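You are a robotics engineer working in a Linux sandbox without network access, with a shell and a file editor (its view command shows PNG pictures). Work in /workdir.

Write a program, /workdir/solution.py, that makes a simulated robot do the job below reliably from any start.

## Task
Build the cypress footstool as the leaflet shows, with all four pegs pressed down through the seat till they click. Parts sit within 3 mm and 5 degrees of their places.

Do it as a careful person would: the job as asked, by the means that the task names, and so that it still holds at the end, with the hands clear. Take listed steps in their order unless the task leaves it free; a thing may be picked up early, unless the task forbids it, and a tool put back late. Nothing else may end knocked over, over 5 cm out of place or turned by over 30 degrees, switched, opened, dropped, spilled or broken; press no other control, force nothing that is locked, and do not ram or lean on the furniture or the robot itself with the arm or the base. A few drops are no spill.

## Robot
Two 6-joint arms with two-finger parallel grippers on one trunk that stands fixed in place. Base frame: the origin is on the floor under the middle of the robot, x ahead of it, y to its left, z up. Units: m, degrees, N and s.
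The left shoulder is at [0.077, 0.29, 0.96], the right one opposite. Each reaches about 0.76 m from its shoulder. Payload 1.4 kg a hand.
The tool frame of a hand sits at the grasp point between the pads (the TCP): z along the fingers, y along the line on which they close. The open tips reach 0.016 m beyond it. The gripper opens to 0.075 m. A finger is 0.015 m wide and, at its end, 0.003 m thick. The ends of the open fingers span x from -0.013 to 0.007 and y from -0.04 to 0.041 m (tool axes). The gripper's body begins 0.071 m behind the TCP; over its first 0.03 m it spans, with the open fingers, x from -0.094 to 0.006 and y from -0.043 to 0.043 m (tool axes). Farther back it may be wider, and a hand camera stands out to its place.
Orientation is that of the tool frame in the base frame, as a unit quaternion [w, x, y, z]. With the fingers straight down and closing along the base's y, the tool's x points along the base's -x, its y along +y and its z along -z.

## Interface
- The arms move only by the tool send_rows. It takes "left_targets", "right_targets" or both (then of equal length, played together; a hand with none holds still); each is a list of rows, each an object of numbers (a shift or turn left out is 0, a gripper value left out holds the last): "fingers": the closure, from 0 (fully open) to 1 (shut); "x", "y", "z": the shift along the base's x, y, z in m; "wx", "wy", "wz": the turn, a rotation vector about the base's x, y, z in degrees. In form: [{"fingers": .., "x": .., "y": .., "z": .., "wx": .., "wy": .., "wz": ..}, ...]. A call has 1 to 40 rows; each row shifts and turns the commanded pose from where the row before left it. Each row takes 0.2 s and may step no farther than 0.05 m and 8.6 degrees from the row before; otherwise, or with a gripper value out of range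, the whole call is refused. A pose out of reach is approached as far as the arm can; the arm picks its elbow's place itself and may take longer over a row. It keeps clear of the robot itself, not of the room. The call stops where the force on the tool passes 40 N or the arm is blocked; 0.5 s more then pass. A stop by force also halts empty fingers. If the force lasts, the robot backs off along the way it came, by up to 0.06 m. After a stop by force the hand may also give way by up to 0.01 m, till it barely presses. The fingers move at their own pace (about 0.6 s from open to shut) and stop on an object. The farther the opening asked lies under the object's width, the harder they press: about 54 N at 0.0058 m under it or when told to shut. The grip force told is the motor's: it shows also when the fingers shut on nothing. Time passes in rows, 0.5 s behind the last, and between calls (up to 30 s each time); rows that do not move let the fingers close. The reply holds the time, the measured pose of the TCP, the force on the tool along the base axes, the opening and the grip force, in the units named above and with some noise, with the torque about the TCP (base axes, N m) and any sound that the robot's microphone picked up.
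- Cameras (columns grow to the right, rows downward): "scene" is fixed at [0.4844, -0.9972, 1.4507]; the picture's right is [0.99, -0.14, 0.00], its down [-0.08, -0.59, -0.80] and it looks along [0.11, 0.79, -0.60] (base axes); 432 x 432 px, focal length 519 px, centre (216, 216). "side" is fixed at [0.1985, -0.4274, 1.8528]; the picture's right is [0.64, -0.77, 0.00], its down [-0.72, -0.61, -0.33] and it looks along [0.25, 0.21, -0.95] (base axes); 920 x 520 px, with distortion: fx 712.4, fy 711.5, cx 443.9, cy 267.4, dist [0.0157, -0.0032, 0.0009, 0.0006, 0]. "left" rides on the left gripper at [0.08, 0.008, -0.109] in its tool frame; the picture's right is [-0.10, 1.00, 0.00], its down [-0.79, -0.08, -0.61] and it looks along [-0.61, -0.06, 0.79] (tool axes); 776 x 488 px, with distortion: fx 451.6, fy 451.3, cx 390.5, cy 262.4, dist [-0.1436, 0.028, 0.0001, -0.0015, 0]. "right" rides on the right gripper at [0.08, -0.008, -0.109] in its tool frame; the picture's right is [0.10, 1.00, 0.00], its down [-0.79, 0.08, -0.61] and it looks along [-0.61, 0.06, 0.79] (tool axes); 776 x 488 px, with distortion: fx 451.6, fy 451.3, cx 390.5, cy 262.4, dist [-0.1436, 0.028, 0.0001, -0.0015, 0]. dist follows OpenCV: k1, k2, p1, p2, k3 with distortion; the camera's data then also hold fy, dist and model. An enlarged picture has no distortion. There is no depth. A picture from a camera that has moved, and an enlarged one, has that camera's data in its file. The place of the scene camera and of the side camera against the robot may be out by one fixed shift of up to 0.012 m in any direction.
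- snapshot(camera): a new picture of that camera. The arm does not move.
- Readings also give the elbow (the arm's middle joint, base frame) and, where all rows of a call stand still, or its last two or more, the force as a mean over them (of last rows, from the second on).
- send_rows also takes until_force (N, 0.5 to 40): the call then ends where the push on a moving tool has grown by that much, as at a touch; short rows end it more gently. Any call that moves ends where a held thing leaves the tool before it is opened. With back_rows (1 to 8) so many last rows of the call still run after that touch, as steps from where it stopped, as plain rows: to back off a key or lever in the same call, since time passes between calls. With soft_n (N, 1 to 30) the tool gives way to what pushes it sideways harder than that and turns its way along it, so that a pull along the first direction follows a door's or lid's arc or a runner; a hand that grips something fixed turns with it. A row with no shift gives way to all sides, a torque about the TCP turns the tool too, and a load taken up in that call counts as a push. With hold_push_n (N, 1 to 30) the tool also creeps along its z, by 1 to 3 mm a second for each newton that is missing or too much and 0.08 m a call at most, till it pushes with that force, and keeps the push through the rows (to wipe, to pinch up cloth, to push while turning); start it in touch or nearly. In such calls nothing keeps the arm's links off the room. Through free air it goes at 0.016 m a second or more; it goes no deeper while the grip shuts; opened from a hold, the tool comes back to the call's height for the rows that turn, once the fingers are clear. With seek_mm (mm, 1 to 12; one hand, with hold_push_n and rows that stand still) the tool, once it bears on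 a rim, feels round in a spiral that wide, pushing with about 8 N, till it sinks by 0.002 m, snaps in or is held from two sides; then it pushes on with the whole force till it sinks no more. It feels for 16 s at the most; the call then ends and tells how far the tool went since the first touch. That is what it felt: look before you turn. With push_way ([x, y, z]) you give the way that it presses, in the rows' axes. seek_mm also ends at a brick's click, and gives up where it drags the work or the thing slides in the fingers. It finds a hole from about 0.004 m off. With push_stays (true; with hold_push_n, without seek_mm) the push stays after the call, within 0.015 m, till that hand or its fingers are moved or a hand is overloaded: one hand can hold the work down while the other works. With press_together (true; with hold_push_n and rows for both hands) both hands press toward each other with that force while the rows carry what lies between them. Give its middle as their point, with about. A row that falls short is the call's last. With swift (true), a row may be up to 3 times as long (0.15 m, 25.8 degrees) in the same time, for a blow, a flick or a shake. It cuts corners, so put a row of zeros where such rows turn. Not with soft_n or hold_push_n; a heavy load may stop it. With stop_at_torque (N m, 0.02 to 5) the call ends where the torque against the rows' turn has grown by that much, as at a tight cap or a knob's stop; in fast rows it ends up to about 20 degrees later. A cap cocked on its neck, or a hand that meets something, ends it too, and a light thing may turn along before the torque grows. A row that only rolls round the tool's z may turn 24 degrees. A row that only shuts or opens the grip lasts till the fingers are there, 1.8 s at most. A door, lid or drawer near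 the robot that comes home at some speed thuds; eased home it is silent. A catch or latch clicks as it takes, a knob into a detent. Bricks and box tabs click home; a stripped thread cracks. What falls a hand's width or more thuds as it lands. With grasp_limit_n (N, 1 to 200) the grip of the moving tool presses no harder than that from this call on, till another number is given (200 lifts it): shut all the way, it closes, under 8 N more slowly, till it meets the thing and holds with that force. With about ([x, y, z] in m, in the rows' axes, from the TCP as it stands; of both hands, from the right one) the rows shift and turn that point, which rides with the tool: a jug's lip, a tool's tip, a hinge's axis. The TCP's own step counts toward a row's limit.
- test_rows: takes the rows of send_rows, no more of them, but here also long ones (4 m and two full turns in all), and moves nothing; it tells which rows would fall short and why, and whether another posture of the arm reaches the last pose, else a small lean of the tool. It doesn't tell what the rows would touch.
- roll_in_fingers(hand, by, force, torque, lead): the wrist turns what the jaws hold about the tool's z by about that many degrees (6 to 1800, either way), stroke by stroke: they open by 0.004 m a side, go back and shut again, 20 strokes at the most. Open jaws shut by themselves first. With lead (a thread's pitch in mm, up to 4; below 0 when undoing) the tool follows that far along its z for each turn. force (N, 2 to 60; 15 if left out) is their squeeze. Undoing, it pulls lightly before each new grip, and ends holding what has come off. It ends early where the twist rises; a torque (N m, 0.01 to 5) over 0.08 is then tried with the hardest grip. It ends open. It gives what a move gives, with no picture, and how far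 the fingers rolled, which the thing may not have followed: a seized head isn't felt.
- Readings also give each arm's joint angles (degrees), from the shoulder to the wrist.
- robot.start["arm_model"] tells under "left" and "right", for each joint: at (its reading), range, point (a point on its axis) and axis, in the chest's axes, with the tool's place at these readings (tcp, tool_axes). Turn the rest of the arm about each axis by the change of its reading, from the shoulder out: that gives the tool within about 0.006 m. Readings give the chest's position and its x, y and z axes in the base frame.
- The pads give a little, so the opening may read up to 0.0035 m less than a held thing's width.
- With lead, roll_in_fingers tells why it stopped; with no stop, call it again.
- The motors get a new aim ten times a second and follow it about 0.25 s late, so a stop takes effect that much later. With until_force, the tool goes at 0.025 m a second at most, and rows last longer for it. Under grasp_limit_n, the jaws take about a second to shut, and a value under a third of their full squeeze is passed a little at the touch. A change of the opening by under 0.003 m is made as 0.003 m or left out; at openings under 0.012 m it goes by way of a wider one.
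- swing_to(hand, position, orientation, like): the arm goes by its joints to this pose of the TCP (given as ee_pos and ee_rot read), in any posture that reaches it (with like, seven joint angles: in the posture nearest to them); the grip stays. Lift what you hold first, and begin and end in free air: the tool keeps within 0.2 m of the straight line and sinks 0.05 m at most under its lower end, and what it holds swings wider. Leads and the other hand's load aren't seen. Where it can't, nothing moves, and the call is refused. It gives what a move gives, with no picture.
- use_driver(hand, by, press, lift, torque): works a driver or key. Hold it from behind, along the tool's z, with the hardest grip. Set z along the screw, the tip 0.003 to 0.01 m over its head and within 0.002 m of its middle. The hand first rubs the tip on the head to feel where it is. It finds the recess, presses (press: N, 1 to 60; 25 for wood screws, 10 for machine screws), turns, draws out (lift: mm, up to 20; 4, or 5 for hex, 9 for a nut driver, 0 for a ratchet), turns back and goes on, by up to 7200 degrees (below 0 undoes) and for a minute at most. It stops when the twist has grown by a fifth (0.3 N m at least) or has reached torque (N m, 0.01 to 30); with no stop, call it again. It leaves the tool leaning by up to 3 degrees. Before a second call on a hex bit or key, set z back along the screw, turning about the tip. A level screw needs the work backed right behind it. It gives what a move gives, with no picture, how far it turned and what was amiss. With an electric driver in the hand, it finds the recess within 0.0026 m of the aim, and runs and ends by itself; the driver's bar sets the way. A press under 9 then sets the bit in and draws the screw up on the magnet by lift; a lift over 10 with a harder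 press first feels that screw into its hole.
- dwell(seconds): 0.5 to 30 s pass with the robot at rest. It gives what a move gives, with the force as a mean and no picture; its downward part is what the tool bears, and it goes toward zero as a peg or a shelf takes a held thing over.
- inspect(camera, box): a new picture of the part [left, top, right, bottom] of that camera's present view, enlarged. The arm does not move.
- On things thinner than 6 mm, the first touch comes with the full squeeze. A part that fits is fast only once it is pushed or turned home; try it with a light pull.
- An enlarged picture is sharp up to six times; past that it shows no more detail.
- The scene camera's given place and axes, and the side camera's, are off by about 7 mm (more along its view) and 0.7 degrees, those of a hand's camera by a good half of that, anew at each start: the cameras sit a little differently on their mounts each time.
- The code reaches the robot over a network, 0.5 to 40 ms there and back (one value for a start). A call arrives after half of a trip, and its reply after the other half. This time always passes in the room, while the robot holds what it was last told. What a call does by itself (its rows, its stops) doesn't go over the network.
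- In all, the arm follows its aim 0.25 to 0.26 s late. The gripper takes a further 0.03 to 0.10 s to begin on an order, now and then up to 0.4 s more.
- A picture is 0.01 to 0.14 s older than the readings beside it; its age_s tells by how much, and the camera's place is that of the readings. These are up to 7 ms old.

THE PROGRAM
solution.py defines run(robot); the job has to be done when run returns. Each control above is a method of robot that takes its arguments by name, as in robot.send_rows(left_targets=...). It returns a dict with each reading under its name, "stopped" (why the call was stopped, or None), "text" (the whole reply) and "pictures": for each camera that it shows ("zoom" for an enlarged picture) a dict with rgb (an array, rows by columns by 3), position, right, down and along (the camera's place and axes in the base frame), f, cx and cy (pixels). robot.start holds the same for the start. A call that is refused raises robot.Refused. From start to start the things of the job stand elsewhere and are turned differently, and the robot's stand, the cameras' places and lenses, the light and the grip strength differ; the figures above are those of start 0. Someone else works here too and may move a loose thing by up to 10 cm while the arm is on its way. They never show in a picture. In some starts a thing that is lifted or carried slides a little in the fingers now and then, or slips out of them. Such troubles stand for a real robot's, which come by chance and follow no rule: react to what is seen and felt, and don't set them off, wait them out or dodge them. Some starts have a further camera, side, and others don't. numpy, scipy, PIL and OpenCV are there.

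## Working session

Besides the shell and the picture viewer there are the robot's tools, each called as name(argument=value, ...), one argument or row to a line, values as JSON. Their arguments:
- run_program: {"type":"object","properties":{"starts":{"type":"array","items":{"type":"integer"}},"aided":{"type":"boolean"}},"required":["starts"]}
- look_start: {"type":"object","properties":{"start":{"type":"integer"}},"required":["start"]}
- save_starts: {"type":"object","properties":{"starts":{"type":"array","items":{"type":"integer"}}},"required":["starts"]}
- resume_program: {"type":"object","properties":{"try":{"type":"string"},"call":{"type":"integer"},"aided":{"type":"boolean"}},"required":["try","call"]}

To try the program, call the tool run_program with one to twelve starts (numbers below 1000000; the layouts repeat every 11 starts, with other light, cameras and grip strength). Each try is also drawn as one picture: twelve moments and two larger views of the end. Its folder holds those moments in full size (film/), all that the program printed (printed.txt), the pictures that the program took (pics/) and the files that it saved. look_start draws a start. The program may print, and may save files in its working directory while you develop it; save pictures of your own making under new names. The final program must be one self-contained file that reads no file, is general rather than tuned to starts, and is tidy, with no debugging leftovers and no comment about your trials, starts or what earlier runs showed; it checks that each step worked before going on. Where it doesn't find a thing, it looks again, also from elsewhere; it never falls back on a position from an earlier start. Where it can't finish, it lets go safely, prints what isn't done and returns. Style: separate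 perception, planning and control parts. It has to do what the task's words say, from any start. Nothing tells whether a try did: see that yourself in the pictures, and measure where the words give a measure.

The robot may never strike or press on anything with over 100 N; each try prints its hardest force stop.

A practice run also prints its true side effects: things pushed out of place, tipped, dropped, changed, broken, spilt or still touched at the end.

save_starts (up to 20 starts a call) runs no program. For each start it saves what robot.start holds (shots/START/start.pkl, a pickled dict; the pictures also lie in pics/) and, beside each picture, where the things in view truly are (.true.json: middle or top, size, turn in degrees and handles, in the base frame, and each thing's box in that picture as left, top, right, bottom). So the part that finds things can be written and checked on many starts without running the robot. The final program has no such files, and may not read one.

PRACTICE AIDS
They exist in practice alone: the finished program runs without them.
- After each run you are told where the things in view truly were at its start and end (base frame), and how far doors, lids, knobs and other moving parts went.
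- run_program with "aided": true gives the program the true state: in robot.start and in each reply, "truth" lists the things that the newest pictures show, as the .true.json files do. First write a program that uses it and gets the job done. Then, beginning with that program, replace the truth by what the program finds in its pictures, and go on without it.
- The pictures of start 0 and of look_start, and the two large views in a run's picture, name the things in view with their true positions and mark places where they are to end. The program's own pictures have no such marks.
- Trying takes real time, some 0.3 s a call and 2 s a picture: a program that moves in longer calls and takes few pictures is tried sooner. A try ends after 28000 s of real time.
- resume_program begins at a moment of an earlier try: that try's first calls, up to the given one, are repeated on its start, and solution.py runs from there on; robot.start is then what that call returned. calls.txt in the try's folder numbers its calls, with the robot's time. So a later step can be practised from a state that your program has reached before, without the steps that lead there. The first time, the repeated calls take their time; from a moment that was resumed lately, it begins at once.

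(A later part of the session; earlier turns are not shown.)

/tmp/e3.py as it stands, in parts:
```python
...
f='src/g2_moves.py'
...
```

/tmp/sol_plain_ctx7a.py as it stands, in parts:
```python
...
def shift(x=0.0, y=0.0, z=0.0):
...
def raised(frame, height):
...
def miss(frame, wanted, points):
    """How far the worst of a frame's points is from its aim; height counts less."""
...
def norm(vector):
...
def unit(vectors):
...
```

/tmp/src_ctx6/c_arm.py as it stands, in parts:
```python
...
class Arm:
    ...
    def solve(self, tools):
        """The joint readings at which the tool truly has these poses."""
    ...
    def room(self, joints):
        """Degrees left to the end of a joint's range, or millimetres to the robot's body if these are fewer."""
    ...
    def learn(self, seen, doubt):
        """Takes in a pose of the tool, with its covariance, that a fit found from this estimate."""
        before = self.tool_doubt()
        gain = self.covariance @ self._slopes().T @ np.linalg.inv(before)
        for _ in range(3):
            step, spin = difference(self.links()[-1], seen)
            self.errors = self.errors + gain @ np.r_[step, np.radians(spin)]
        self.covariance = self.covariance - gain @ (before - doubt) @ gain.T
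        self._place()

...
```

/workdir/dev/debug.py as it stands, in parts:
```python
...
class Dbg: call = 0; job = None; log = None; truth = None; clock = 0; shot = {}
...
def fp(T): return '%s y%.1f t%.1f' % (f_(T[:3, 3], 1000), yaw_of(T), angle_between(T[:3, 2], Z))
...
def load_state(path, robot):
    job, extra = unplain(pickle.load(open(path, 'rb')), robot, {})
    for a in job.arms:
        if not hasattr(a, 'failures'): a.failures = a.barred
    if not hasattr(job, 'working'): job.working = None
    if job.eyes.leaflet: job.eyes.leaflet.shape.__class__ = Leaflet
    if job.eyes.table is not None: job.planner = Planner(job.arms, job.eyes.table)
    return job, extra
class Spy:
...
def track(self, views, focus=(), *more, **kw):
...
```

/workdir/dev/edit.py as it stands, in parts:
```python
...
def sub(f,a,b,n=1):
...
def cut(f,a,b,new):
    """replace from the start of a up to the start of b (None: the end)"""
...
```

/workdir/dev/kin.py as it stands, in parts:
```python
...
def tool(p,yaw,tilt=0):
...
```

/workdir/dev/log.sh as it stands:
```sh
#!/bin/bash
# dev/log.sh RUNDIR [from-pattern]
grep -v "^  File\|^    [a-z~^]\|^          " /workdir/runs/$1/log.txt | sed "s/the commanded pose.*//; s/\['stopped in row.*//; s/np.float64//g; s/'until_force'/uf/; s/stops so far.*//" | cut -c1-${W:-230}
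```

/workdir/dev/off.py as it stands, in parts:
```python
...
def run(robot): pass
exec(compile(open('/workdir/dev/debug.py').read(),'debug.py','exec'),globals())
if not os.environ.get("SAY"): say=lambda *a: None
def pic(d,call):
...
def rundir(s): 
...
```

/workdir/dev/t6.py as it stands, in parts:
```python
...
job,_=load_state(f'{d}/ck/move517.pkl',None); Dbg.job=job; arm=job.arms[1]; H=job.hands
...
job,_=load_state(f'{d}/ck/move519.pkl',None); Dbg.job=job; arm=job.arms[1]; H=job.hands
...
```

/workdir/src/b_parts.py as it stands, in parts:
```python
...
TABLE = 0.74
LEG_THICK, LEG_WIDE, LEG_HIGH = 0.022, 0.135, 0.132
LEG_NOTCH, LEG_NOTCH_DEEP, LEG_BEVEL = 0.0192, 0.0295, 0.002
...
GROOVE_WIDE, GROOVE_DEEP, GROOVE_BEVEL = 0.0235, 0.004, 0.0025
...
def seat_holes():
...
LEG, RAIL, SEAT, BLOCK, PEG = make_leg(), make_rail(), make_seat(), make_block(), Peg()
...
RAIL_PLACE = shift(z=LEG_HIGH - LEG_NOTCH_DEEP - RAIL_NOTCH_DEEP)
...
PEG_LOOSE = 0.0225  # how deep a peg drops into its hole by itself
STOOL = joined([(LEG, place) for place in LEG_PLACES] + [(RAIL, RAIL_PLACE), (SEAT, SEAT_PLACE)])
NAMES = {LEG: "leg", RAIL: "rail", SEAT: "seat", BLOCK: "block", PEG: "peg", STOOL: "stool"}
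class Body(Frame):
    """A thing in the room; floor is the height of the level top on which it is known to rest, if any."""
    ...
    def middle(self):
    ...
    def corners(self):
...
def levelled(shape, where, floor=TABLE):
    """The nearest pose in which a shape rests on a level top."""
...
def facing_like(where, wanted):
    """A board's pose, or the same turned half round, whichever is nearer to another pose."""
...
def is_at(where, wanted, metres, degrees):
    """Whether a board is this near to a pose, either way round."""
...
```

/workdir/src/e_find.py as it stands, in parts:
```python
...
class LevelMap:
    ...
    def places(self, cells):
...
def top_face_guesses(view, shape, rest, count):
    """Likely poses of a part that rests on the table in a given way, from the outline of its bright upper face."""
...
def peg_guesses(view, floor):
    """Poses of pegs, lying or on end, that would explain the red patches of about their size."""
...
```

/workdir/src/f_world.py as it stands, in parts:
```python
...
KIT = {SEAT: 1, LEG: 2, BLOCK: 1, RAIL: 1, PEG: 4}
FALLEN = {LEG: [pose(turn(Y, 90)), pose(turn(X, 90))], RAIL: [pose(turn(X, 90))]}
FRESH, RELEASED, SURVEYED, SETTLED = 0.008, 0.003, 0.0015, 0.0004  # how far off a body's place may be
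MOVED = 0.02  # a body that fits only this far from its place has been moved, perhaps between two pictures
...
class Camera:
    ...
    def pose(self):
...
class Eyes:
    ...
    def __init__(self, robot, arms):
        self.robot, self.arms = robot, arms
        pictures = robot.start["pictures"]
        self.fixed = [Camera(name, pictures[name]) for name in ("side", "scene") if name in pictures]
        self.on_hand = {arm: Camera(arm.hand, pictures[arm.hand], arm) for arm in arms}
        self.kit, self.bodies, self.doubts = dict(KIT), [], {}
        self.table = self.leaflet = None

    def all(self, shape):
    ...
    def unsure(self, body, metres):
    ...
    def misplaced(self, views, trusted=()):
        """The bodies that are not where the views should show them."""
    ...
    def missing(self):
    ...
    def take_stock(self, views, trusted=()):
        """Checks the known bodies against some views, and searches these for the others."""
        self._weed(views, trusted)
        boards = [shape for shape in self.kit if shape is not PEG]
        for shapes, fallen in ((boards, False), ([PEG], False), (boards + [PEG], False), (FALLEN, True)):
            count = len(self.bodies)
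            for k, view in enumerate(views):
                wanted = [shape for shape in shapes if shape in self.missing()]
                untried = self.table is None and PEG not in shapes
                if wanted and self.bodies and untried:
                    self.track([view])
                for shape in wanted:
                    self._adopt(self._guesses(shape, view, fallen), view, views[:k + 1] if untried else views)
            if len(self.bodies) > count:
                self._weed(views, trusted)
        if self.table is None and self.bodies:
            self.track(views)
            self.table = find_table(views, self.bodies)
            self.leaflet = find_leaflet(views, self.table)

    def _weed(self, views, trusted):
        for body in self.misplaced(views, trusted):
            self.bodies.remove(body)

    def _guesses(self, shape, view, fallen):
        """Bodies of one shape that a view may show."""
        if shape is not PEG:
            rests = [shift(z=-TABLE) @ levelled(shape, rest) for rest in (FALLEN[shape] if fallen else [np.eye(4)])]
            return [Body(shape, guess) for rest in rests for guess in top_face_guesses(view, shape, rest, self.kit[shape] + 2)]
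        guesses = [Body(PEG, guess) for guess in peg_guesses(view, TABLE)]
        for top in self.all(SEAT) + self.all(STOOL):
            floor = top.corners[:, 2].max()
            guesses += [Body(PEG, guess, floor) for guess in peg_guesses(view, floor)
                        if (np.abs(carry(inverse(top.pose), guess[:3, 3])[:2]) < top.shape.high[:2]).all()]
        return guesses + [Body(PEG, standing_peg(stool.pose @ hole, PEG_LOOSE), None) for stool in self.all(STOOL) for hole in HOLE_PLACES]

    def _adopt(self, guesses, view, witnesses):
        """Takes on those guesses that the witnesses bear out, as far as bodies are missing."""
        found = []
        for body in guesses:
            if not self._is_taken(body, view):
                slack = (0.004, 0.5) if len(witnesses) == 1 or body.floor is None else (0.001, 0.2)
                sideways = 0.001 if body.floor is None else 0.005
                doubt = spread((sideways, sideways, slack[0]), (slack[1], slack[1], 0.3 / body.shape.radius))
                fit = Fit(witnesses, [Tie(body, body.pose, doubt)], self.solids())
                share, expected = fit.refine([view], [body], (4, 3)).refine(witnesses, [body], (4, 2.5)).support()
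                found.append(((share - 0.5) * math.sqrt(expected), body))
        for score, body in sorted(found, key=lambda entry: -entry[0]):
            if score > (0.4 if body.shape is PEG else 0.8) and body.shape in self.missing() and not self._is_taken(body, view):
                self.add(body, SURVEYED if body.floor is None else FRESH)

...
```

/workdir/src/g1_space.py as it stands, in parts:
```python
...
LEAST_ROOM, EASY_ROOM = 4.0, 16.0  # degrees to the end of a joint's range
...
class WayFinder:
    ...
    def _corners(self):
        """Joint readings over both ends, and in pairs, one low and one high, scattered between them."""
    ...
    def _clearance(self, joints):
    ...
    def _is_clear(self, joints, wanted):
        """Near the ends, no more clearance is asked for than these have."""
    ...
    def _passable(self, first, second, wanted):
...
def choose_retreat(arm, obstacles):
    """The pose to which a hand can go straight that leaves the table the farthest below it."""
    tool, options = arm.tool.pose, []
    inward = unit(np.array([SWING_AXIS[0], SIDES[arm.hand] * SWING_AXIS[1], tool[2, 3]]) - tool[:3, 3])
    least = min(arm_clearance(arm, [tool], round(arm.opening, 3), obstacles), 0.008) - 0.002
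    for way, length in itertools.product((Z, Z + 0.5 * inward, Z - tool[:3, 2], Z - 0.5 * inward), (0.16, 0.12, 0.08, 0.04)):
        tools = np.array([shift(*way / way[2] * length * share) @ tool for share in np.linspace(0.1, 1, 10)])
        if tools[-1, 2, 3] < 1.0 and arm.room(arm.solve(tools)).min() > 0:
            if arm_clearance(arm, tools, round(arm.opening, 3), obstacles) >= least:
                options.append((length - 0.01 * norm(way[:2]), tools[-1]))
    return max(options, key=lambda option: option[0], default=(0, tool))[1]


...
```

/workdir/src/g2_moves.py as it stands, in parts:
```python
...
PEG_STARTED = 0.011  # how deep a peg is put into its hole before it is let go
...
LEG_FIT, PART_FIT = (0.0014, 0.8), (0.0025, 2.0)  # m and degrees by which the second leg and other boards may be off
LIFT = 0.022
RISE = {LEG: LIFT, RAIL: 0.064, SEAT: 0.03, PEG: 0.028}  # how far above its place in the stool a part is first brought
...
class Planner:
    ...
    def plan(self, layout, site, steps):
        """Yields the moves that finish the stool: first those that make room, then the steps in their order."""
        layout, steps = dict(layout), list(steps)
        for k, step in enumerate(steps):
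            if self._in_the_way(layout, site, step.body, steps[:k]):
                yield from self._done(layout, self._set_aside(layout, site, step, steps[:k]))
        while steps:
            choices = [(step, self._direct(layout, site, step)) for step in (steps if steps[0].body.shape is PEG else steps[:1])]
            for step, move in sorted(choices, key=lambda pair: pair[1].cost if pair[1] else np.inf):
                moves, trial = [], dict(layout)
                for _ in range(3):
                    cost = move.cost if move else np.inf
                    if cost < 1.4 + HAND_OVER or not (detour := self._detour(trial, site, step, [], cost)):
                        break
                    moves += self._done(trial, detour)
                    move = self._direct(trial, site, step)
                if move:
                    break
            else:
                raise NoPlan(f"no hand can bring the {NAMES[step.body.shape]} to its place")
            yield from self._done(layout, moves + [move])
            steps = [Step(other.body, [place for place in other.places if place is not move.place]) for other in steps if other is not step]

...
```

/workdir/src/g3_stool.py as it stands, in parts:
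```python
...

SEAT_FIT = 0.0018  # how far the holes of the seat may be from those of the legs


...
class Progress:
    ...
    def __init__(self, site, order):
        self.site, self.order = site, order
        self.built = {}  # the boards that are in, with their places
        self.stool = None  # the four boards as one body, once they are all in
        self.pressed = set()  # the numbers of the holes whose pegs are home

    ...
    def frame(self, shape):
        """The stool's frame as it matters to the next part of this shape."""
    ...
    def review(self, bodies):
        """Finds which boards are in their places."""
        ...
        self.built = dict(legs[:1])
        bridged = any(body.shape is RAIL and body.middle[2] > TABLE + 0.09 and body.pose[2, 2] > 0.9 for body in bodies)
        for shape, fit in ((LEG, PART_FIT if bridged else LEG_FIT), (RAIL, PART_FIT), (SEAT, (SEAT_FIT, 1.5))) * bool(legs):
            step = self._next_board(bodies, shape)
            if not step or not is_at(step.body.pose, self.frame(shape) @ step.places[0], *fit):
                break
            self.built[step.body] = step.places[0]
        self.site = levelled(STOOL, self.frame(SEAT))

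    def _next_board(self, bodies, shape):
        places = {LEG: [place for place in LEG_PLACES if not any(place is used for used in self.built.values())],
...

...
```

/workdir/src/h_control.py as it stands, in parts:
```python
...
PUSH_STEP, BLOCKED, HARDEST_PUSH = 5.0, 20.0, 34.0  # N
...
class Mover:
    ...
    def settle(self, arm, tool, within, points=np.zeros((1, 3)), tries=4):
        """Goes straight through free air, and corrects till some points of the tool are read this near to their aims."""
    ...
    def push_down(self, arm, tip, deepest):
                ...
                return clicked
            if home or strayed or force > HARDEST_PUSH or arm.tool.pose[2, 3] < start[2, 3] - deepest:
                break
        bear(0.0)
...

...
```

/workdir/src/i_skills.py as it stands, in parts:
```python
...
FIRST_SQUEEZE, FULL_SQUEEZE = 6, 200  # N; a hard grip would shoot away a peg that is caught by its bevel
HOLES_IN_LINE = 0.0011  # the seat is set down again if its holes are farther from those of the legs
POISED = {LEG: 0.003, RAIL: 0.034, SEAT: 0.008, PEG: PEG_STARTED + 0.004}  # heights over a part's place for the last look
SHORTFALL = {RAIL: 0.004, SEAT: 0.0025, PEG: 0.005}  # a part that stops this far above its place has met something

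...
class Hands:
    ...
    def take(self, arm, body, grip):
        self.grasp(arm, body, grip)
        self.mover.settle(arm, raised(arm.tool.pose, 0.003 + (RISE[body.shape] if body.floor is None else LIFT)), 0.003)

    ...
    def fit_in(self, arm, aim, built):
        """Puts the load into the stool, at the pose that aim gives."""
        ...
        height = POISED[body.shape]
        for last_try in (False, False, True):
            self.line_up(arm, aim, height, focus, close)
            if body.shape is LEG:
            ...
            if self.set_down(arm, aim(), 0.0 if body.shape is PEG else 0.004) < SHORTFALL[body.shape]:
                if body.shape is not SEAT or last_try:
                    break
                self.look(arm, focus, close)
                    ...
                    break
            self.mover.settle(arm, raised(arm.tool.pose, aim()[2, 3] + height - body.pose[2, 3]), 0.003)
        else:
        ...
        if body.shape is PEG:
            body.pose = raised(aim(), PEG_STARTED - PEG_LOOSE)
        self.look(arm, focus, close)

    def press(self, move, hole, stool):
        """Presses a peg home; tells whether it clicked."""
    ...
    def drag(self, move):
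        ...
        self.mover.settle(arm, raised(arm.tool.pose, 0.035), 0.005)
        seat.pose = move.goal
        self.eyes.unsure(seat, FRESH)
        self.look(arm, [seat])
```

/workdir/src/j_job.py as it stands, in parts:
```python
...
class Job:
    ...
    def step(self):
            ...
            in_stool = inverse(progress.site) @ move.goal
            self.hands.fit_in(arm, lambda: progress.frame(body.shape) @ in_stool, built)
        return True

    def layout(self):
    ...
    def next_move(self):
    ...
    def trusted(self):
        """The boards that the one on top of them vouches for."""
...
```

```bash
cd /workdir; W=170 dev/log.sh 019_start49 | awk '/== step at call 163/,/== step at call 314/' | grep -v "^   [0-9]* [0-9]*s [lr] n" | cut -c1-170 | head -90; cd dev; W=560 C=3 python off.py 19:49 236
```

```text
== step at call 163 232s 16:39:57
withdraw left 
withdraw right 
survey 
park left   
park right   
 look 170 iclr 2.1s S 0.99/444 B 0.89/289 R 0.90/131 P 0.92/49 P 1.00/24 P 0.99/44 P 0.96/54 tool l[0.7 0.2 1.4] 0.4 s[3 2 3] r[0.2 0.8 0.6] 0.4 s[2 2 2]
= site [400.3 -124.0 740.0] y90.0 t0.0 built 3 leg[-0.1 -0.1 0.0] y0.4 t0.0 leg[0.2 0.1 0.0] y-0.1 t0.0 rail[-0.3 -0.5 0.8] y0.1 t0.1   
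park right    
take left seat [538.4 287.8 740.0] y79.4 t0.0  
 look 174 lr 0.7s S 0.99/328 d[0.0 -0.8 -0.0] 0.0 tool l[0.9 -1.8 1.1] 0.4 s[4 5 5] r[0.1 1.3 -1.8] 0.6 s[2 3 3]
 look 177 l 0.3s S 1.00/190 d[0.4 0.7 0.1] 0.1 tool l[-0.1 -2.4 0.3] 0.2 s[3 3 3]
fit_in left   
 look 186 lrc 0.9s S* 0.94/666 d[1.4 0.8 -18.9] 1.2 L 0.89/210 d[-0.1 -0.4 0.1] 0.1 L 0.91/177 d[0.1 0.6 0.0] 0.1 tool l[1.6 2.8 -3.5] 0.8 s[5 4 6] r[-0.4 0.5 -0.2] 0.1 s
 look 191 lrc 1.0s S* 0.95/703 d[1.8 1.5 -0.9] 0.5 L 0.93/186 L 0.97/174 tool l[1.7 1.5 -0.9] 0.3 s[3 2 3]
 look 198 lrc 1.0s S* 0.96/697 d[-0.9 -0.4 -0.1] 0.1 L 0.91/188 L 0.96/170 tool l[-0.9 -0.4 -0.1] 0.1 s[2 2 3]
 look 205 lrc 1.0s S* 0.96/715 d[-0.5 -0.2 0.3] 0.3 L 0.94/178 L 0.99/160 tool l[-0.5 -0.3 0.3] 0.1 s[2 2 2]
 look 210 lrc 1.0s S* 0.95/716 d[-0.2 0.0 -1.1] 0.1 L 0.92/186 L 0.97/171 tool l[-0.2 0.0 -1.0] 0.1 s[2 1 2]
 look 220 lrc 1.0s S* 0.97/710 d[0.5 2.2 -4.5] 0.3 L 0.89/180 d[0.0 0.3 -0.0] 0.1 L 0.96/167 d[-0.0 0.3 -0.1] 0.2 tool l[0.4 0.3 -0.6] 0.2 s[3 2 3]
 look 227 lrc 0.9s S* 0.96/710 d[0.3 0.8 -0.9] 0.2 L 0.91/185 L 0.95/169 tool l[0.3 0.7 -0.9] 0.1 s[2 2 3]
!! TROUBLE at 229 the seat slipped out of the fingers < fit_in line_up steer settle slide send
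== step at call 229 302s 16:43:15
withdraw left 
withdraw right 
survey 
park left   
park right   
 look 236 iclr 4.3s l 0.45/189 l 0.43/293 B 0.90/288 R 0.30/134 P 0.97/49 P 1.00/24 P 1.00/44 P 0.97/54 tool l[1.5 -0.7 1.0] 0.4 s[3 2 3] r[0.4 0.5 0.9] 0.6 s[3 2 3]
search 
park left    
 look 239 r 0.7s l 0.14/171 l 0.09/122 p 0.00/4 p 0.00/8 p 0.12/8 tool r[1.6 2.1 1.1] 0.7 s[3 3 3]
park left    
 look 241 r 0.8s l 0.17/169 l 0.12/116 p 0.00/3 p 0.00/10 p 0.37/11 tool r[-0.5 0.3 -0.2] 0.2 s[2 2 2]
park left    
 look 244 r 0.4s l 0.42/247 tool
park left    
 look 247 r 0.8s l 0.59/62 l 0.19/191 p 0.00/20 p 0.44/23 tool r[1.5 1.8 1.3] 0.5 s[3 3 3]
park right    
 look 250 l 0.5s l 0.22/78 l 0.28/200 p 0.00/20 tool l[1.2 0.2 2.8] 0.6 s[4 3 4]
 look 250 l 1.1s l 0.21/78 l 0.32/199 p 0.00/19 R 0.24/163 tool
park right    
 look 253 l 0.7s l 0.54/108 l 0.56/47 tool l[2.4 -1.4 0.0] 0.6 s[3 3 3]
 look 253 l 1.2s l 0.55/107 l 0.56/47 R 0.22/183 tool
park right    
 look 256 l 0.3s  tool l[1.5 -1.4 1.0] 0.4 s[3 2 2]
 look 256 l 0.9s R 0.19/215 tool
park left    
 look 259 r 0.4s l 0.59/24 p 0.00/37 tool r[-0.1 2.5 0.9] 0.5 s[3 4 4]
park left    
 look 262 r 0.5s l 0.28/50 l 0.05/62 p 0.00/24 tool
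park right    
 look 265 l 0.3s l 0.10/126 l 0.09/40 p 0.00/25 tool
 look 265 l 0.3s l 0.02/132 l 0.14/37 p 0.00/25 R 0.72/24 d[-1.2 -5.2 0.6] 0.0 tool l[0.4 2.4 -2.1] 0.5 s[3 4 5]
park right    
 look 268 l 0.5s r 0.10/14 tool l[-9.4 1.9 -6.9] 2.3 s[3 4 4]
park right    
 look 271 l 0.0s  tool
!! TROUBLE at 271 the seat is not to be seen < recover
== step at call 271 406s 16:46:48
withdraw left 
withdraw right 
survey 
park left   
park right   
 look 278 iclr 5.2s L 0.44/224 L 0.43/328 B 0.93/306 P 0.93/49 P 0.80/24 P 1.00/45 P 0.96/54 R 0.07/97 tool l[1.5 0.1 1.6] 0.5 s[3 2 3] r[-0.7 1.0 4.3] 0.4 s[3 3 3]
search 
park left    
 look 281 r 0.2s b 0.00/10 p 0.00/35 p 0.00/30 p 0.00/25 tool
park left    
 look 284 r 0.5s b 0.16/52 p 0.00/29 p 0.00/26 tool
park left    
 look 287 r 0.3s p 0.00/29 tool
park left    
 look 290 r 0.3s p 0.00/9 p 0.00/25 p 0.55/23 tool r[0.9 0.8 0.8] 0.4 s[3 3 3]
park right    
 look 293 l 0.2s p 0.00/17 tool l[0.2 -0.9 2.2] 0.6 s[4 3 4]
 look 293 l 0.5s p 0.00/18 R 0.23/162 tool
park right    
 look 296 l 0.2s  tool l[2.7 -1.1 0.4] 0.7 s[3 3 3]
 look 296 l 0.5s R 0.23/186 tool
park right    
 look 299 l 0.2s  tool l[1.8 -1.8 0.7] 0.4 s[3 2 2]
 look 299 l 0.6s R 0.19/219 tool
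park left    
 look 302 r 0.2s p 0.00/37 tool
park left    
 look 305 r 0.2s p 0.00/34 tool
park right    
 look 308 l 0.2s  tool l[5.8 -2.7 15.5] 3.0 s[3 4 5]
park right    
```

View /workdir/view/m1.png

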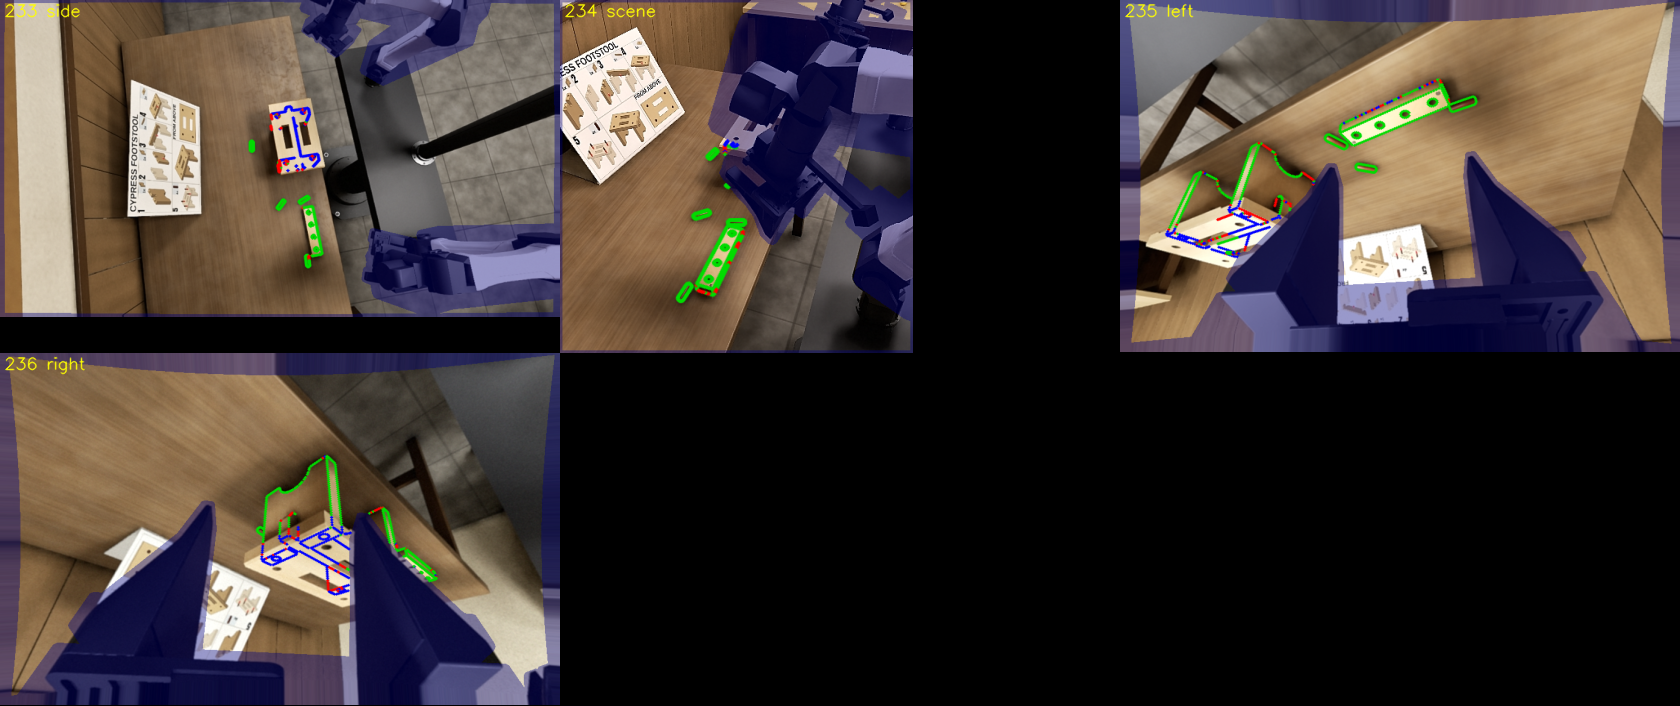

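```bash
cd /workdir; cp -r src src_019; dev/ed <<'E'
sub('f_','''FRESH, RELEASED,''','''PERCHED = {SEAT: [shift(z=LEG_HIGH - GROOVE_DEEP / 2)],  # how a board may have landed on the legs
           RAIL: [RAIL_PLACE, shift(z=LEG_HIGH - LEG_NOTCH_DEEP), shift(z=LEG_HIGH), levelled(RAIL, *FALLEN[RAIL], LEG_HIGH)]}
FRESH, RELEASED,''')
sub('f_','''        self.kit, self.bodies, self.doubts = dict(KIT), [], {}
''','''        self.kit, self.bodies, self.doubts = dict(KIT), [], {}
        self.weeded = []  # bodies that were no longer seen at their poses
''')
cut('f_','''        boards = [shape for shape in self.kit if shape is not PEG]
''','''        if self.table is None and self.bodies:
''','''        boards = [shape for shape in self.kit if shape is not PEG]
        for shapes, guess in ((boards, self._standing), ([PEG], self._standing), (boards + [PEG], self._standing),
                              (FALLEN, self._fallen), ([SEAT], self._perched), ([RAIL], self._perched)):
            count = len(self.bodies)
            for k, view in enumerate(views):
                wanted = [shape for shape in shapes if shape in self.missing()]
                untried = self.table is None and PEG not in shapes
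                if wanted and self.bodies and untried:
                    self.track([view])
                for shape in wanted:
                    self._adopt(guess(shape, view), view, views[:k + 1] if untried else views)
            if len(self.bodies) > count:
                self._recall(self.bodies[-1])
                self._weed(views, trusted)
''')
cut('f_','''    def _weed(self, views, trusted):
''','''        guesses = [Body(PEG, guess) for guess in peg_guesses(view, TABLE)]
''','''    def _weed(self, views, trusted):
        poses = {body: body.pose for body in self.bodies}
        for body in self.misplaced(views, trusted):
            body.pose = poses[body]
            self.bodies.remove(body)
            self.weeded.append(body)

    def _recall(self, found):
        """Takes back the boards that seemed gone only because a seat had landed over them."""
        for body in self.weeded[::-1] if found.shape is SEAT and found.floor is None else []:
            if body.shape in set(self.missing()) - {PEG} and norm((body.middle - found.middle)[:2]) < SEAT.radius:
                self.weeded.remove(body)
                self.bodies.append(body)

    def _resting(self, shape, view, rests, floor):
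        return [Body(shape, guess, floor) for rest in rests for guess in top_face_guesses(view, shape, rest, self.kit[shape] + 2)]

    def _fallen(self, shape, view):
        return self._resting(shape, view, [levelled(shape, rest, 0.0) for rest in FALLEN[shape]], TABLE)

    def _perched(self, shape, view):
        legs = [body for body in self.bodies + self.weeded if body.shape is LEG and body.pose[2, 2] > 0.99]
        return [body for body in self._resting(shape, view, PERCHED[shape], None)
                if any(norm((body.middle - leg.middle)[:2]) < shape.radius for leg in legs)]

    def _standing(self, shape, view):
        """Bodies of one shape that a view may show: boards the right way up on the table, or pegs on it or on the seat."""
        if shape is not PEG:
            return self._resting(shape, view, [np.eye(4)], TABLE)
''')
sub('f_','''sideways = 0.001 if body.floor is None else 0.005''','''sideways = 0.001 if body.floor is None and body.shape is PEG else 0.005''')
sub('dev/debug.py','''    if not hasattr(job, 'working'): job.working = None
''','''    if not hasattr(job, 'working'): job.working = None
    if not hasattr(job.eyes, 'weeded'): job.eyes.weeded = []
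    if job.progress and not hasattr(job.progress, 'attempts'): job.progress.attempts = {}
''')
E
grep -n "_guesses(" dev/*.py src/* | grep -v "top_face\|peg_guesses"; cat dev/t6.py; cat dev/t5.py; cat dev/regress.py; cat dev/edit.py; ls dev
```

```text
from off import *
from plan1 import describe,draw
d=rundir('19:48')
job,_=load_state(f'{d}/ck/move517.pkl',None); Dbg.job=job; arm=job.arms[1]; H=job.hands
print(arm.joints.round(1),fmt(arm.tool.pose),[f.round(1) for f in arm.failures])
for j in arm.failures[-2:-1]:
    W=WayFinder(arm,j,H.obstacles(arm),job.eyes.table,0.058); print(W.end_gaps,arm.room(W.ends),fmt(W.end_tools[1])); c=W._corners(); print(len(c),[W._is_clear(c,w).sum() for w in (0.025,0.014,0.006)]); print(W.search())
    for k in range(10): print(k,c[k].round(1),W._clearance(c[k:k+1]).round(3),W._passable(W.ends[k%2],np.nan_to_num(c[k]),0.006))
job,_=load_state(f'{d}/ck/move519.pkl',None); Dbg.job=job; arm=job.arms[1]; H=job.hands
print(arm.joints.round(1),fmt(arm.tool.pose),[f.round(1) for f in arm.failures])
from off import *
S=pickle.load(open('/workdir/shots/4/start.pkl','rb')); arm=Arm('right',S)
rs=np.arange(0.5,0.72,0.002)
for ang in range(0,91,10):
    poses=np.array([lying_peg(0.06+r,-0.3,ang) for r in rs]); c=grip_reach(arm,PEG,poses,LIFT)
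    ok=np.array([np.isfinite(grip_crowding(arm,g,poses[0],[])) if np.isfinite(c[0,k]) else False for k,g in enumerate(GRIPS[PEG])])
    far=np.array([rs[np.isfinite(c[:,k])].max() if ok[k] else 0 for k in range(c.shape[1])])
    print(ang,'side %.3f'%far[:16].max(),'end %.3f'%far[16:].max())
from off import *
import re
for d in [rundir(a) for a in sys.argv[1:]]:
    logged={}
    for m in re.finditer(r'^ look (\d+) \w+ \S+s (.*) tool',open(d+'/log.txt').read(),re.M):
        logged.setdefault(int(m.group(1)),[]).append(m.group(2))
    n=0; out=[]
    for c,texts in logged.items():
        try: job,views,focus,more,kw=load_look(d,c)
        except Exception as e: continue
        old=sorted((k,float(v)) for k,v in re.findall(r'([A-Z])\*? (\d\.\d\d)/\d+',texts[-1]))
        if not old: continue
        s=job.eyes.track(views,focus,*more,**kw); n+=1
        new=sorted((NAMES[b.shape][0].upper(),round(float(v.share),2)) for b,v in s.items() if b in focus)
        if len(old)!=len(new) or any(abs(a[1]-b[1])>0.12 for a,b in zip(old,new)): out.append('%d %s -> %s'%(c,' '.join('%s%.2f'%x for x in old),' '.join('%s%.2f'%x for x in new)))
    print(d[-11:],n,'; '.join(out),flush=True)
import glob
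def path(f):
    if '/' in f: return '/workdir/'+f
    g=glob.glob('/workdir/src/%s*.py'%f); assert len(g)==1,g; return g[0]
def sub(f,a,b,n=1):
    f=path(f); s=open(f).read(); assert s.count(a)>=1,(f,a); assert n==0 or s.count(a)==1,('several',f,a); open(f,'w').write(s.replace(a,b))
def cut(f,a,b,new):
    """replace from the start of a up to the start of b (None: the end)"""
    f=path(f); s=open(f).read(); i=s.index(a); j=len(s) if b is None else s.index(b,i+1); open(f,'w').write(s[:i]+new+s[j:])
__pycache__
back.py
build.py
ctl0.py
debug.py
det1.py
drops.py
ed
edit.py
fing.py
kin.py
kin0.py
layouts.py
lib.py
log.sh
meas.pkl
meas.py
meas2.pkl
meas2.py
meas3.py
mosaic.py
off.py
plan1.py
red1.py
regress.py
res_auto.py
slide.py
sup1.py
surv1.py
t1.py
t2.py
t3.py
t35.py
t4.py
t5.py
t6.py
ways.py
world0.pkl
world1.pkl
world10.pkl
world16.pkl
world2.pkl
world3.pkl
world4.pkl
world5.pkl
world6.pkl
world7.pkl
world8.pkl
world9.pkl
```

```bash
cd /workdir/dev; cat > t4.py <<'E'
from off import *
d=rundir(sys.argv[1])
for c in sys.argv[2:]:
    import re
    mv=max(int(f.split('move')[-1][:-4]) for f in glob.glob(d+'/ck/move*.pkl') if int(f.split('move')[-1][:-4])<int(c))
    _,(vs,*_r)=load_state(f'{d}/ck/look{c}.pkl',None)
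    job,_=load_state(f'{d}/ck/move{mv}.pkl',None); lj,(vs,*_r)=load_state(f'{d}/ck/look{c}.pkl',None); Dbg.job=job
    for a,b in zip(job.arms,lj.arms):
        t=a.tool; vars(a).update(vars(b)); t.pose=b.tool.pose; a.tool=t
    cams={k.name:k for k in job.eyes.fixed+list(job.eyes.on_hand.values())}
    views=[job.eyes.view(cams[k.name],pic(d,n)) for k,n in vs]
    for b in job.eyes.bodies: job.eyes.unsure(b,SURVEYED)
    t0=time.process_time(); job.eyes.take_stock(views,job.trusted()); print('%.1fs'%(time.process_time()-t0))
    for b in job.eyes.bodies: print(NAMES[b.shape],fp(b.pose),b.floor)
    print([NAMES[s] for s in job.eyes.missing()])
    say=print; job.planner=Planner(job.arms,job.eyes.table); job.review(); m=job.next_move(); print(m.arm.hand,NAMES[m.body.shape],fp(m.goal),m.cost,m.place is not None)
E
SAY=1 python t4.py 19:49 236
```

```text
 look 0 iclr 9.4s l 0.45/189 l 0.43/293 B 0.90/288 R 0.30/134 P 0.97/49 P 1.00/24 P 1.00/44 P 0.97/54 tool l[1.5 -0.7 1.0] 0.4 s[3 2 3] r[0.4 0.5 0.9] 0.6 s[3 2 3]
 look 0 iclr 2.9s B 0.90/288 P 0.96/48 P 1.00/24 P 1.00/45 P 0.97/54 S 0.97/460 R 0.64/23 tool r[0.7 0.1 -0.7] 0.1 s[1 1 1]
25.5s
leg [400.4 -38.9 740.0] y90.1 t0.0 0.74
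leg [400.4 -208.3 740.0] y90.0 t0.0 0.74
block [386.2 209.9 740.0] y90.2 t0.0 0.74
peg [393.8 93.4 746.0] y-159.2 t90.0 0.74
peg [555.4 -146.0 746.0] y-2.0 t90.0 0.74
peg [482.8 95.8 746.0] y-136.2 t90.0 0.74
peg [423.4 313.6 746.0] y-11.0 t90.0 0.74
seat [396.7 -124.3 868.0] y90.2 t0.2 None
rail [400.7 -123.5 822.5] y-89.8 t0.1 None
[]
= site [400.4 -123.7 740.0] y90.0 t0.0 built 3 leg[-0.3 -0.0 0.0] y0.1 t0.0 leg[0.3 0.1 0.0] y-0.0 t0.0 seat[-0.7 3.7 0.0] y0.2 t0.2 rail[0.2 -0.2 0.5] y0.2 t0.1   
right seat [400.4 -123.7 868.0] y90.0 t0.0 1.0 True
```

```bash
cd /workdir; dev/ed <<'E'
# --- seat and legs judged in review, more leniently with each attempt
sub('g3','''SEAT_FIT = 0.0018  # how far the holes of the seat may be from those of the legs
''','''SEAT_FIT = 0.0013  # how far the holes of the seat may be from those of the legs
LENIENCY = (1.0, 1.0, 1.25, 1.5, 1.75)  # by the number of times that a board has been put in
''')
sub('g3','''        self.stool = None  # the four''','''        self.attempts = {}  # how often each body has been put in
        self.stool = None  # the four''')
cut('g3','''        bridged = any(''','''        self.site = levelled(STOOL''','''        bridged = any(body.shape is RAIL and body.middle[2] > TABLE + 0.09 and body.pose[2, 2] > 0.9 for body in bodies)
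        for shape in (LEG, RAIL, SEAT) if legs else ():
            step = self._next_board(bodies, shape)
            if not step or not self._fits(step.body, self.frame(shape) @ step.places[0], bridged):
                break
            self.built[step.body] = step.places[0]
''')
sub('g3','''    def _next_board(self''','''    def _fits(self, body, wanted, bridged):
        leniency = LENIENCY[min(self.attempts.get(body, 0), len(LENIENCY) - 1)]
        if body.shape is SEAT:
            return miss(facing_like(body.pose, wanted), wanted, seat_holes()) < SEAT_FIT * leniency
        metres, degrees = LEG_FIT if body.shape is LEG and not bridged else PART_FIT
        return is_at(body.pose, wanted, min(metres * leniency, PART_FIT[0]), min(degrees * leniency, PART_FIT[1]))

    def _next_board(self''')
sub('j_','''            self.hands.fit_in(arm, lambda''','''            progress.attempts[body] = progress.attempts.get(body, 0) + 1
            self.hands.fit_in(arm, lambda''')
sub('i_','''HOLES_IN_LINE = 0.0011  # the seat is set down again if its holes are farther from those of the legs
''','')
sub('i_','''        for last_try in (False, False, True):
''','''        for _ in range(3):
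''')
cut('i_','''                if body.shape is not SEAT or last_try:
''','''            self.mover.settle(arm, raised(arm.tool.pose, aim()''','''                break
''')
sub('i_','''            body.pose = raised(aim(), PEG_STARTED - PEG_LOOSE)
''','''            body.pose = raised(aim(), PEG_STARTED - PEG_LOOSE)
        elif body.shape is SEAT:
            body.floor = aim()[2, 3]
''')
sub('i_','''(RISE[body.shape] if body.floor is None else LIFT)''','''(LIFT if body.floor == TABLE else RISE[body.shape])''')
# --- the top board is set aside first
sub('g2','''        for k, step in enumerate(steps):
            if self._in_the_way''','''        for k, step in sorted(enumerate(steps), key=lambda entry: -max(layout[entry[1].body][2, 3], TABLE + 0.07)):
            if self._in_the_way''')
sub('g2','''first those that make room, then the steps in their order."""''','''first those that make room, from the top down, then the steps in their order."""''')
# --- retreat keeps off the ends of the joints' ranges
sub('g1','''    for way, length in itertools.product((Z, Z + 0.5 * inward''','''    least_room = min(LEAST_ROOM, arm.room(arm.joints) - 1)
    for way, length in itertools.product((Z, Z + 0.5 * inward''')
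sub('g1','''arm.room(arm.solve(tools)).min() > 0:''','''arm.room(arm.solve(tools)).min() > least_room:''')
# --- drag: the seat lags
sub('i_','''        seat.pose = move.goal
        self.eyes.unsure(seat, FRESH)''','''        seat.pose = shift(*-SLOT_PLAY * unit(pull)) @ move.goal
        self.eyes.unsure(seat, FRESH)''')
sub('i_','''SHORTFALL = {''','''SLOT_PLAY = 0.015  # how far shut fingers go in a slot of the seat before it follows them
SHORTFALL = {''')
sub('h_','''strayed or force > HARDEST_PUSH or''','''strayed or max(force, arm.force[2]) > HARDEST_PUSH or''')
E
grep -n "def room" -A8 src/c_arm.py; grep -n "def joint_room" -A8 src/c_arm.py; grep -n "drag " runs/01[5-9]*/log.txt | head -20; cd dev; python t6.py
```

```text
211:    def room(self, joints):
212-        """Degrees left to the end of a joint's range, or millimetres to the robot's body if these are fewer."""
213-        rows = np.reshape(joints, (-1, 6))
214-        room = joint_room(rows)
215-        near = room > -10
216-        room[near] = np.minimum(room[near], 1000 * body_gap(self.hand, tool_pose(self.hand, rows[near])))
217-        return room.reshape(np.shape(joints)[:-1])
218-
219-    def failures_near(self, joints):
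64:def joint_room(joints):
65-    """Degrees left to the nearest end of a joint's range."""
66-    return np.nan_to_num(np.minimum(joints - JOINT_LOW, JOINT_HIGH - joints).min(-1), nan=-90)
67-
68-
69-def body_gap(hand, tools):
70-    """How far hands are from the bar under the shoulders, the arms' feet and the other upper arm, which the robot keeps them off."""
71-    x, y, z = np.moveaxis(spread_over(tools, HAND_BALLS[:, :3]), -1, 0)
72-    bar = np.hypot(np.maximum(x - 0.16, 0), np.maximum(z - 0.842, 0))
runs/015_start26/log.txt:203:drag  
runs/015_start26/log.txt:217:!! TROUBLE at 192 the seat is not where it was expected < drag look
runs/015_start27/log.txt:143:drag  
runs/015_start27/log.txt:176:drag  
runs/016_start37/log.txt:231:drag  
runs/016_start38/log.txt:149:drag  
runs/016_start38/log.txt:240:drag  
runs/019_start48/log.txt:222:drag  
runs/019_start48/log.txt:236:!! TROUBLE at 201 the seat is not where it was expected < drag look
runs/019_start49/log.txt:163:drag  
runs/019_start49/log.txt:178:!! TROUBLE at 163 the seat is not where it was expected < drag look
[  8.8  62.6 -34.8  52.1 -37.9  74.2] (0.5904 -0.2950 0.7882 yaw 110.6 tilt 142.5) [array([  2.2,  74.4, -57.4,  52.8,  32.4, -58.9]), array([  2.2,  74.4, -57.4,  52.8,  32.4, -58.9]), array([ -3.2,  61.8, -49.4,  62.5,   5.3, -26.4]), array([  8.8,  62.6, -34.8,  52.1, -37.9,  74.2])]
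[0.0032 0.0228] [25.1745 10.6382] (0.5851 -0.3394 0.8462 yaw -157.3 tilt 165.0)
410 [np.int64(57), np.int64(66), np.int64(73)]
None
0 [  8.8  61.5 -36.2  54.6 -37.9  74.2] [-0.002] False
1 [ -3.2  62.3 -53.7  66.4   5.3 -26.4] [0.027] True
2 [  8.8  60.3 -38.6  58.1 -37.9  74.2] [-0.008] False
3 [ -3.2  64.6 -62.8  73.1   5.3 -26.4] [0.038] False
4 [  8.8  59.4 -44.7  65.2 -37.9  74.2] [-0.004] False
5 [ -3.2   nan   nan   nan   5.3 -26.4] [nan] True
6 [  8.8  62.8 -62.7  79.8 -37.9  74.2] [0.03] False
7 [ -3.2   nan   nan   nan   5.3 -26.4] [nan] True
8 [  8.8   nan   nan   nan -37.9  74.2] [nan] True
9 [ -3.2   nan   nan   nan   5.3 -26.4] [nan] True
[  8.5  69.5 -58.   67.8 -38.   74.2] (0.6123 -0.2949 0.8313 yaw 109.9 tilt 142.2) [array([  2.2,  74.4, -57.4,  52.8,  32.4, -58.9]), array([  2.2,  74.4, -57.4,  52.8,  32.4, -58.9]), array([ -3.2,  61.8, -49.4,  62.5,   5.3, -26.4]), array([  8.8,  62.6, -34.8,  52.1, -37.9,  74.2]), array([  1.8, -29.3,  31.5,  69.8,   5.1, -21.4])]
```

```bash
cd /workdir; dev/ed <<'E'
sub('g1','''least_room = min(LEAST_ROOM, arm.room(arm.joints) - 1)''','''least_room = np.clip(arm.room(arm.joints) - 1, 0, LEAST_ROOM)''')
sub('g1','''        corners = self._corners()
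        for wanted in (0.025, 0.014, 0.006):
            stops = np.vstack([self.ends, corners[self._is_clear(corners, wanted)][:90]])
''','''        corners = self._corners()
        for wanted, cramped in ((0.025, False), (0.014, False), (0.006, False), (0.006, True)):
            stops = np.vstack([self.ends, corners[self._is_clear(corners, wanted)][:90]])
            if cramped:
                stops = np.vstack([stops[:60], *(self._exits(end, wanted) for end in self.ends)])
''')
sub('g1','''    def _costs(self, stops):''','''    def _exits(self, end, wanted):
        """The freest joint readings that lie a short, clear stretch from one end: for a hand that is under something."""
        joints = end + np.random.default_rng(0).normal(size=(200, 6)) * [6, 8, 10, 10, 10, 12]
        joints = joints[self._is_clear(joints, wanted)]
        exits = (near for near in joints[np.argsort(-self._clearance(joints))] if self._passable(end, near, wanted))
        return np.reshape(list(itertools.islice(exits, 15)), (-1, 6))

    def _costs(self, stops):''')
E
cd dev; time python t6.py | head -8
```

```text
[  8.8  62.6 -34.8  52.1 -37.9  74.2] (0.5904 -0.2950 0.7882 yaw 110.6 tilt 142.5) [array([  2.2,  74.4, -57.4,  52.8,  32.4, -58.9]), array([  2.2,  74.4, -57.4,  52.8,  32.4, -58.9]), array([ -3.2,  61.8, -49.4,  62.5,   5.3, -26.4]), array([  8.8,  62.6, -34.8,  52.1, -37.9,  74.2])]
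[0.0032 0.0228] [25.1745 10.6382] (0.5851 -0.3394 0.8462 yaw -157.3 tilt 165.0)
410 [np.int64(57), np.int64(66), np.int64(73)]
[[  9.7696  57.8931 -48.2377  38.0988 -32.8994  86.0879]
 [ -3.1655  61.7936 -49.3618  62.4876   5.3178 -26.4405]]
0 [  8.8  61.5 -36.2  54.6 -37.9  74.2] [-0.002] False
1 [ -3.2  62.3 -53.7  66.4   5.3 -26.4] [0.027] True
2 [  8.8  60.3 -38.6  58.1 -37.9  74.2] [-0.008] False
real	0m4.603s
user	0m4.374s
sys	0m0.318s
```

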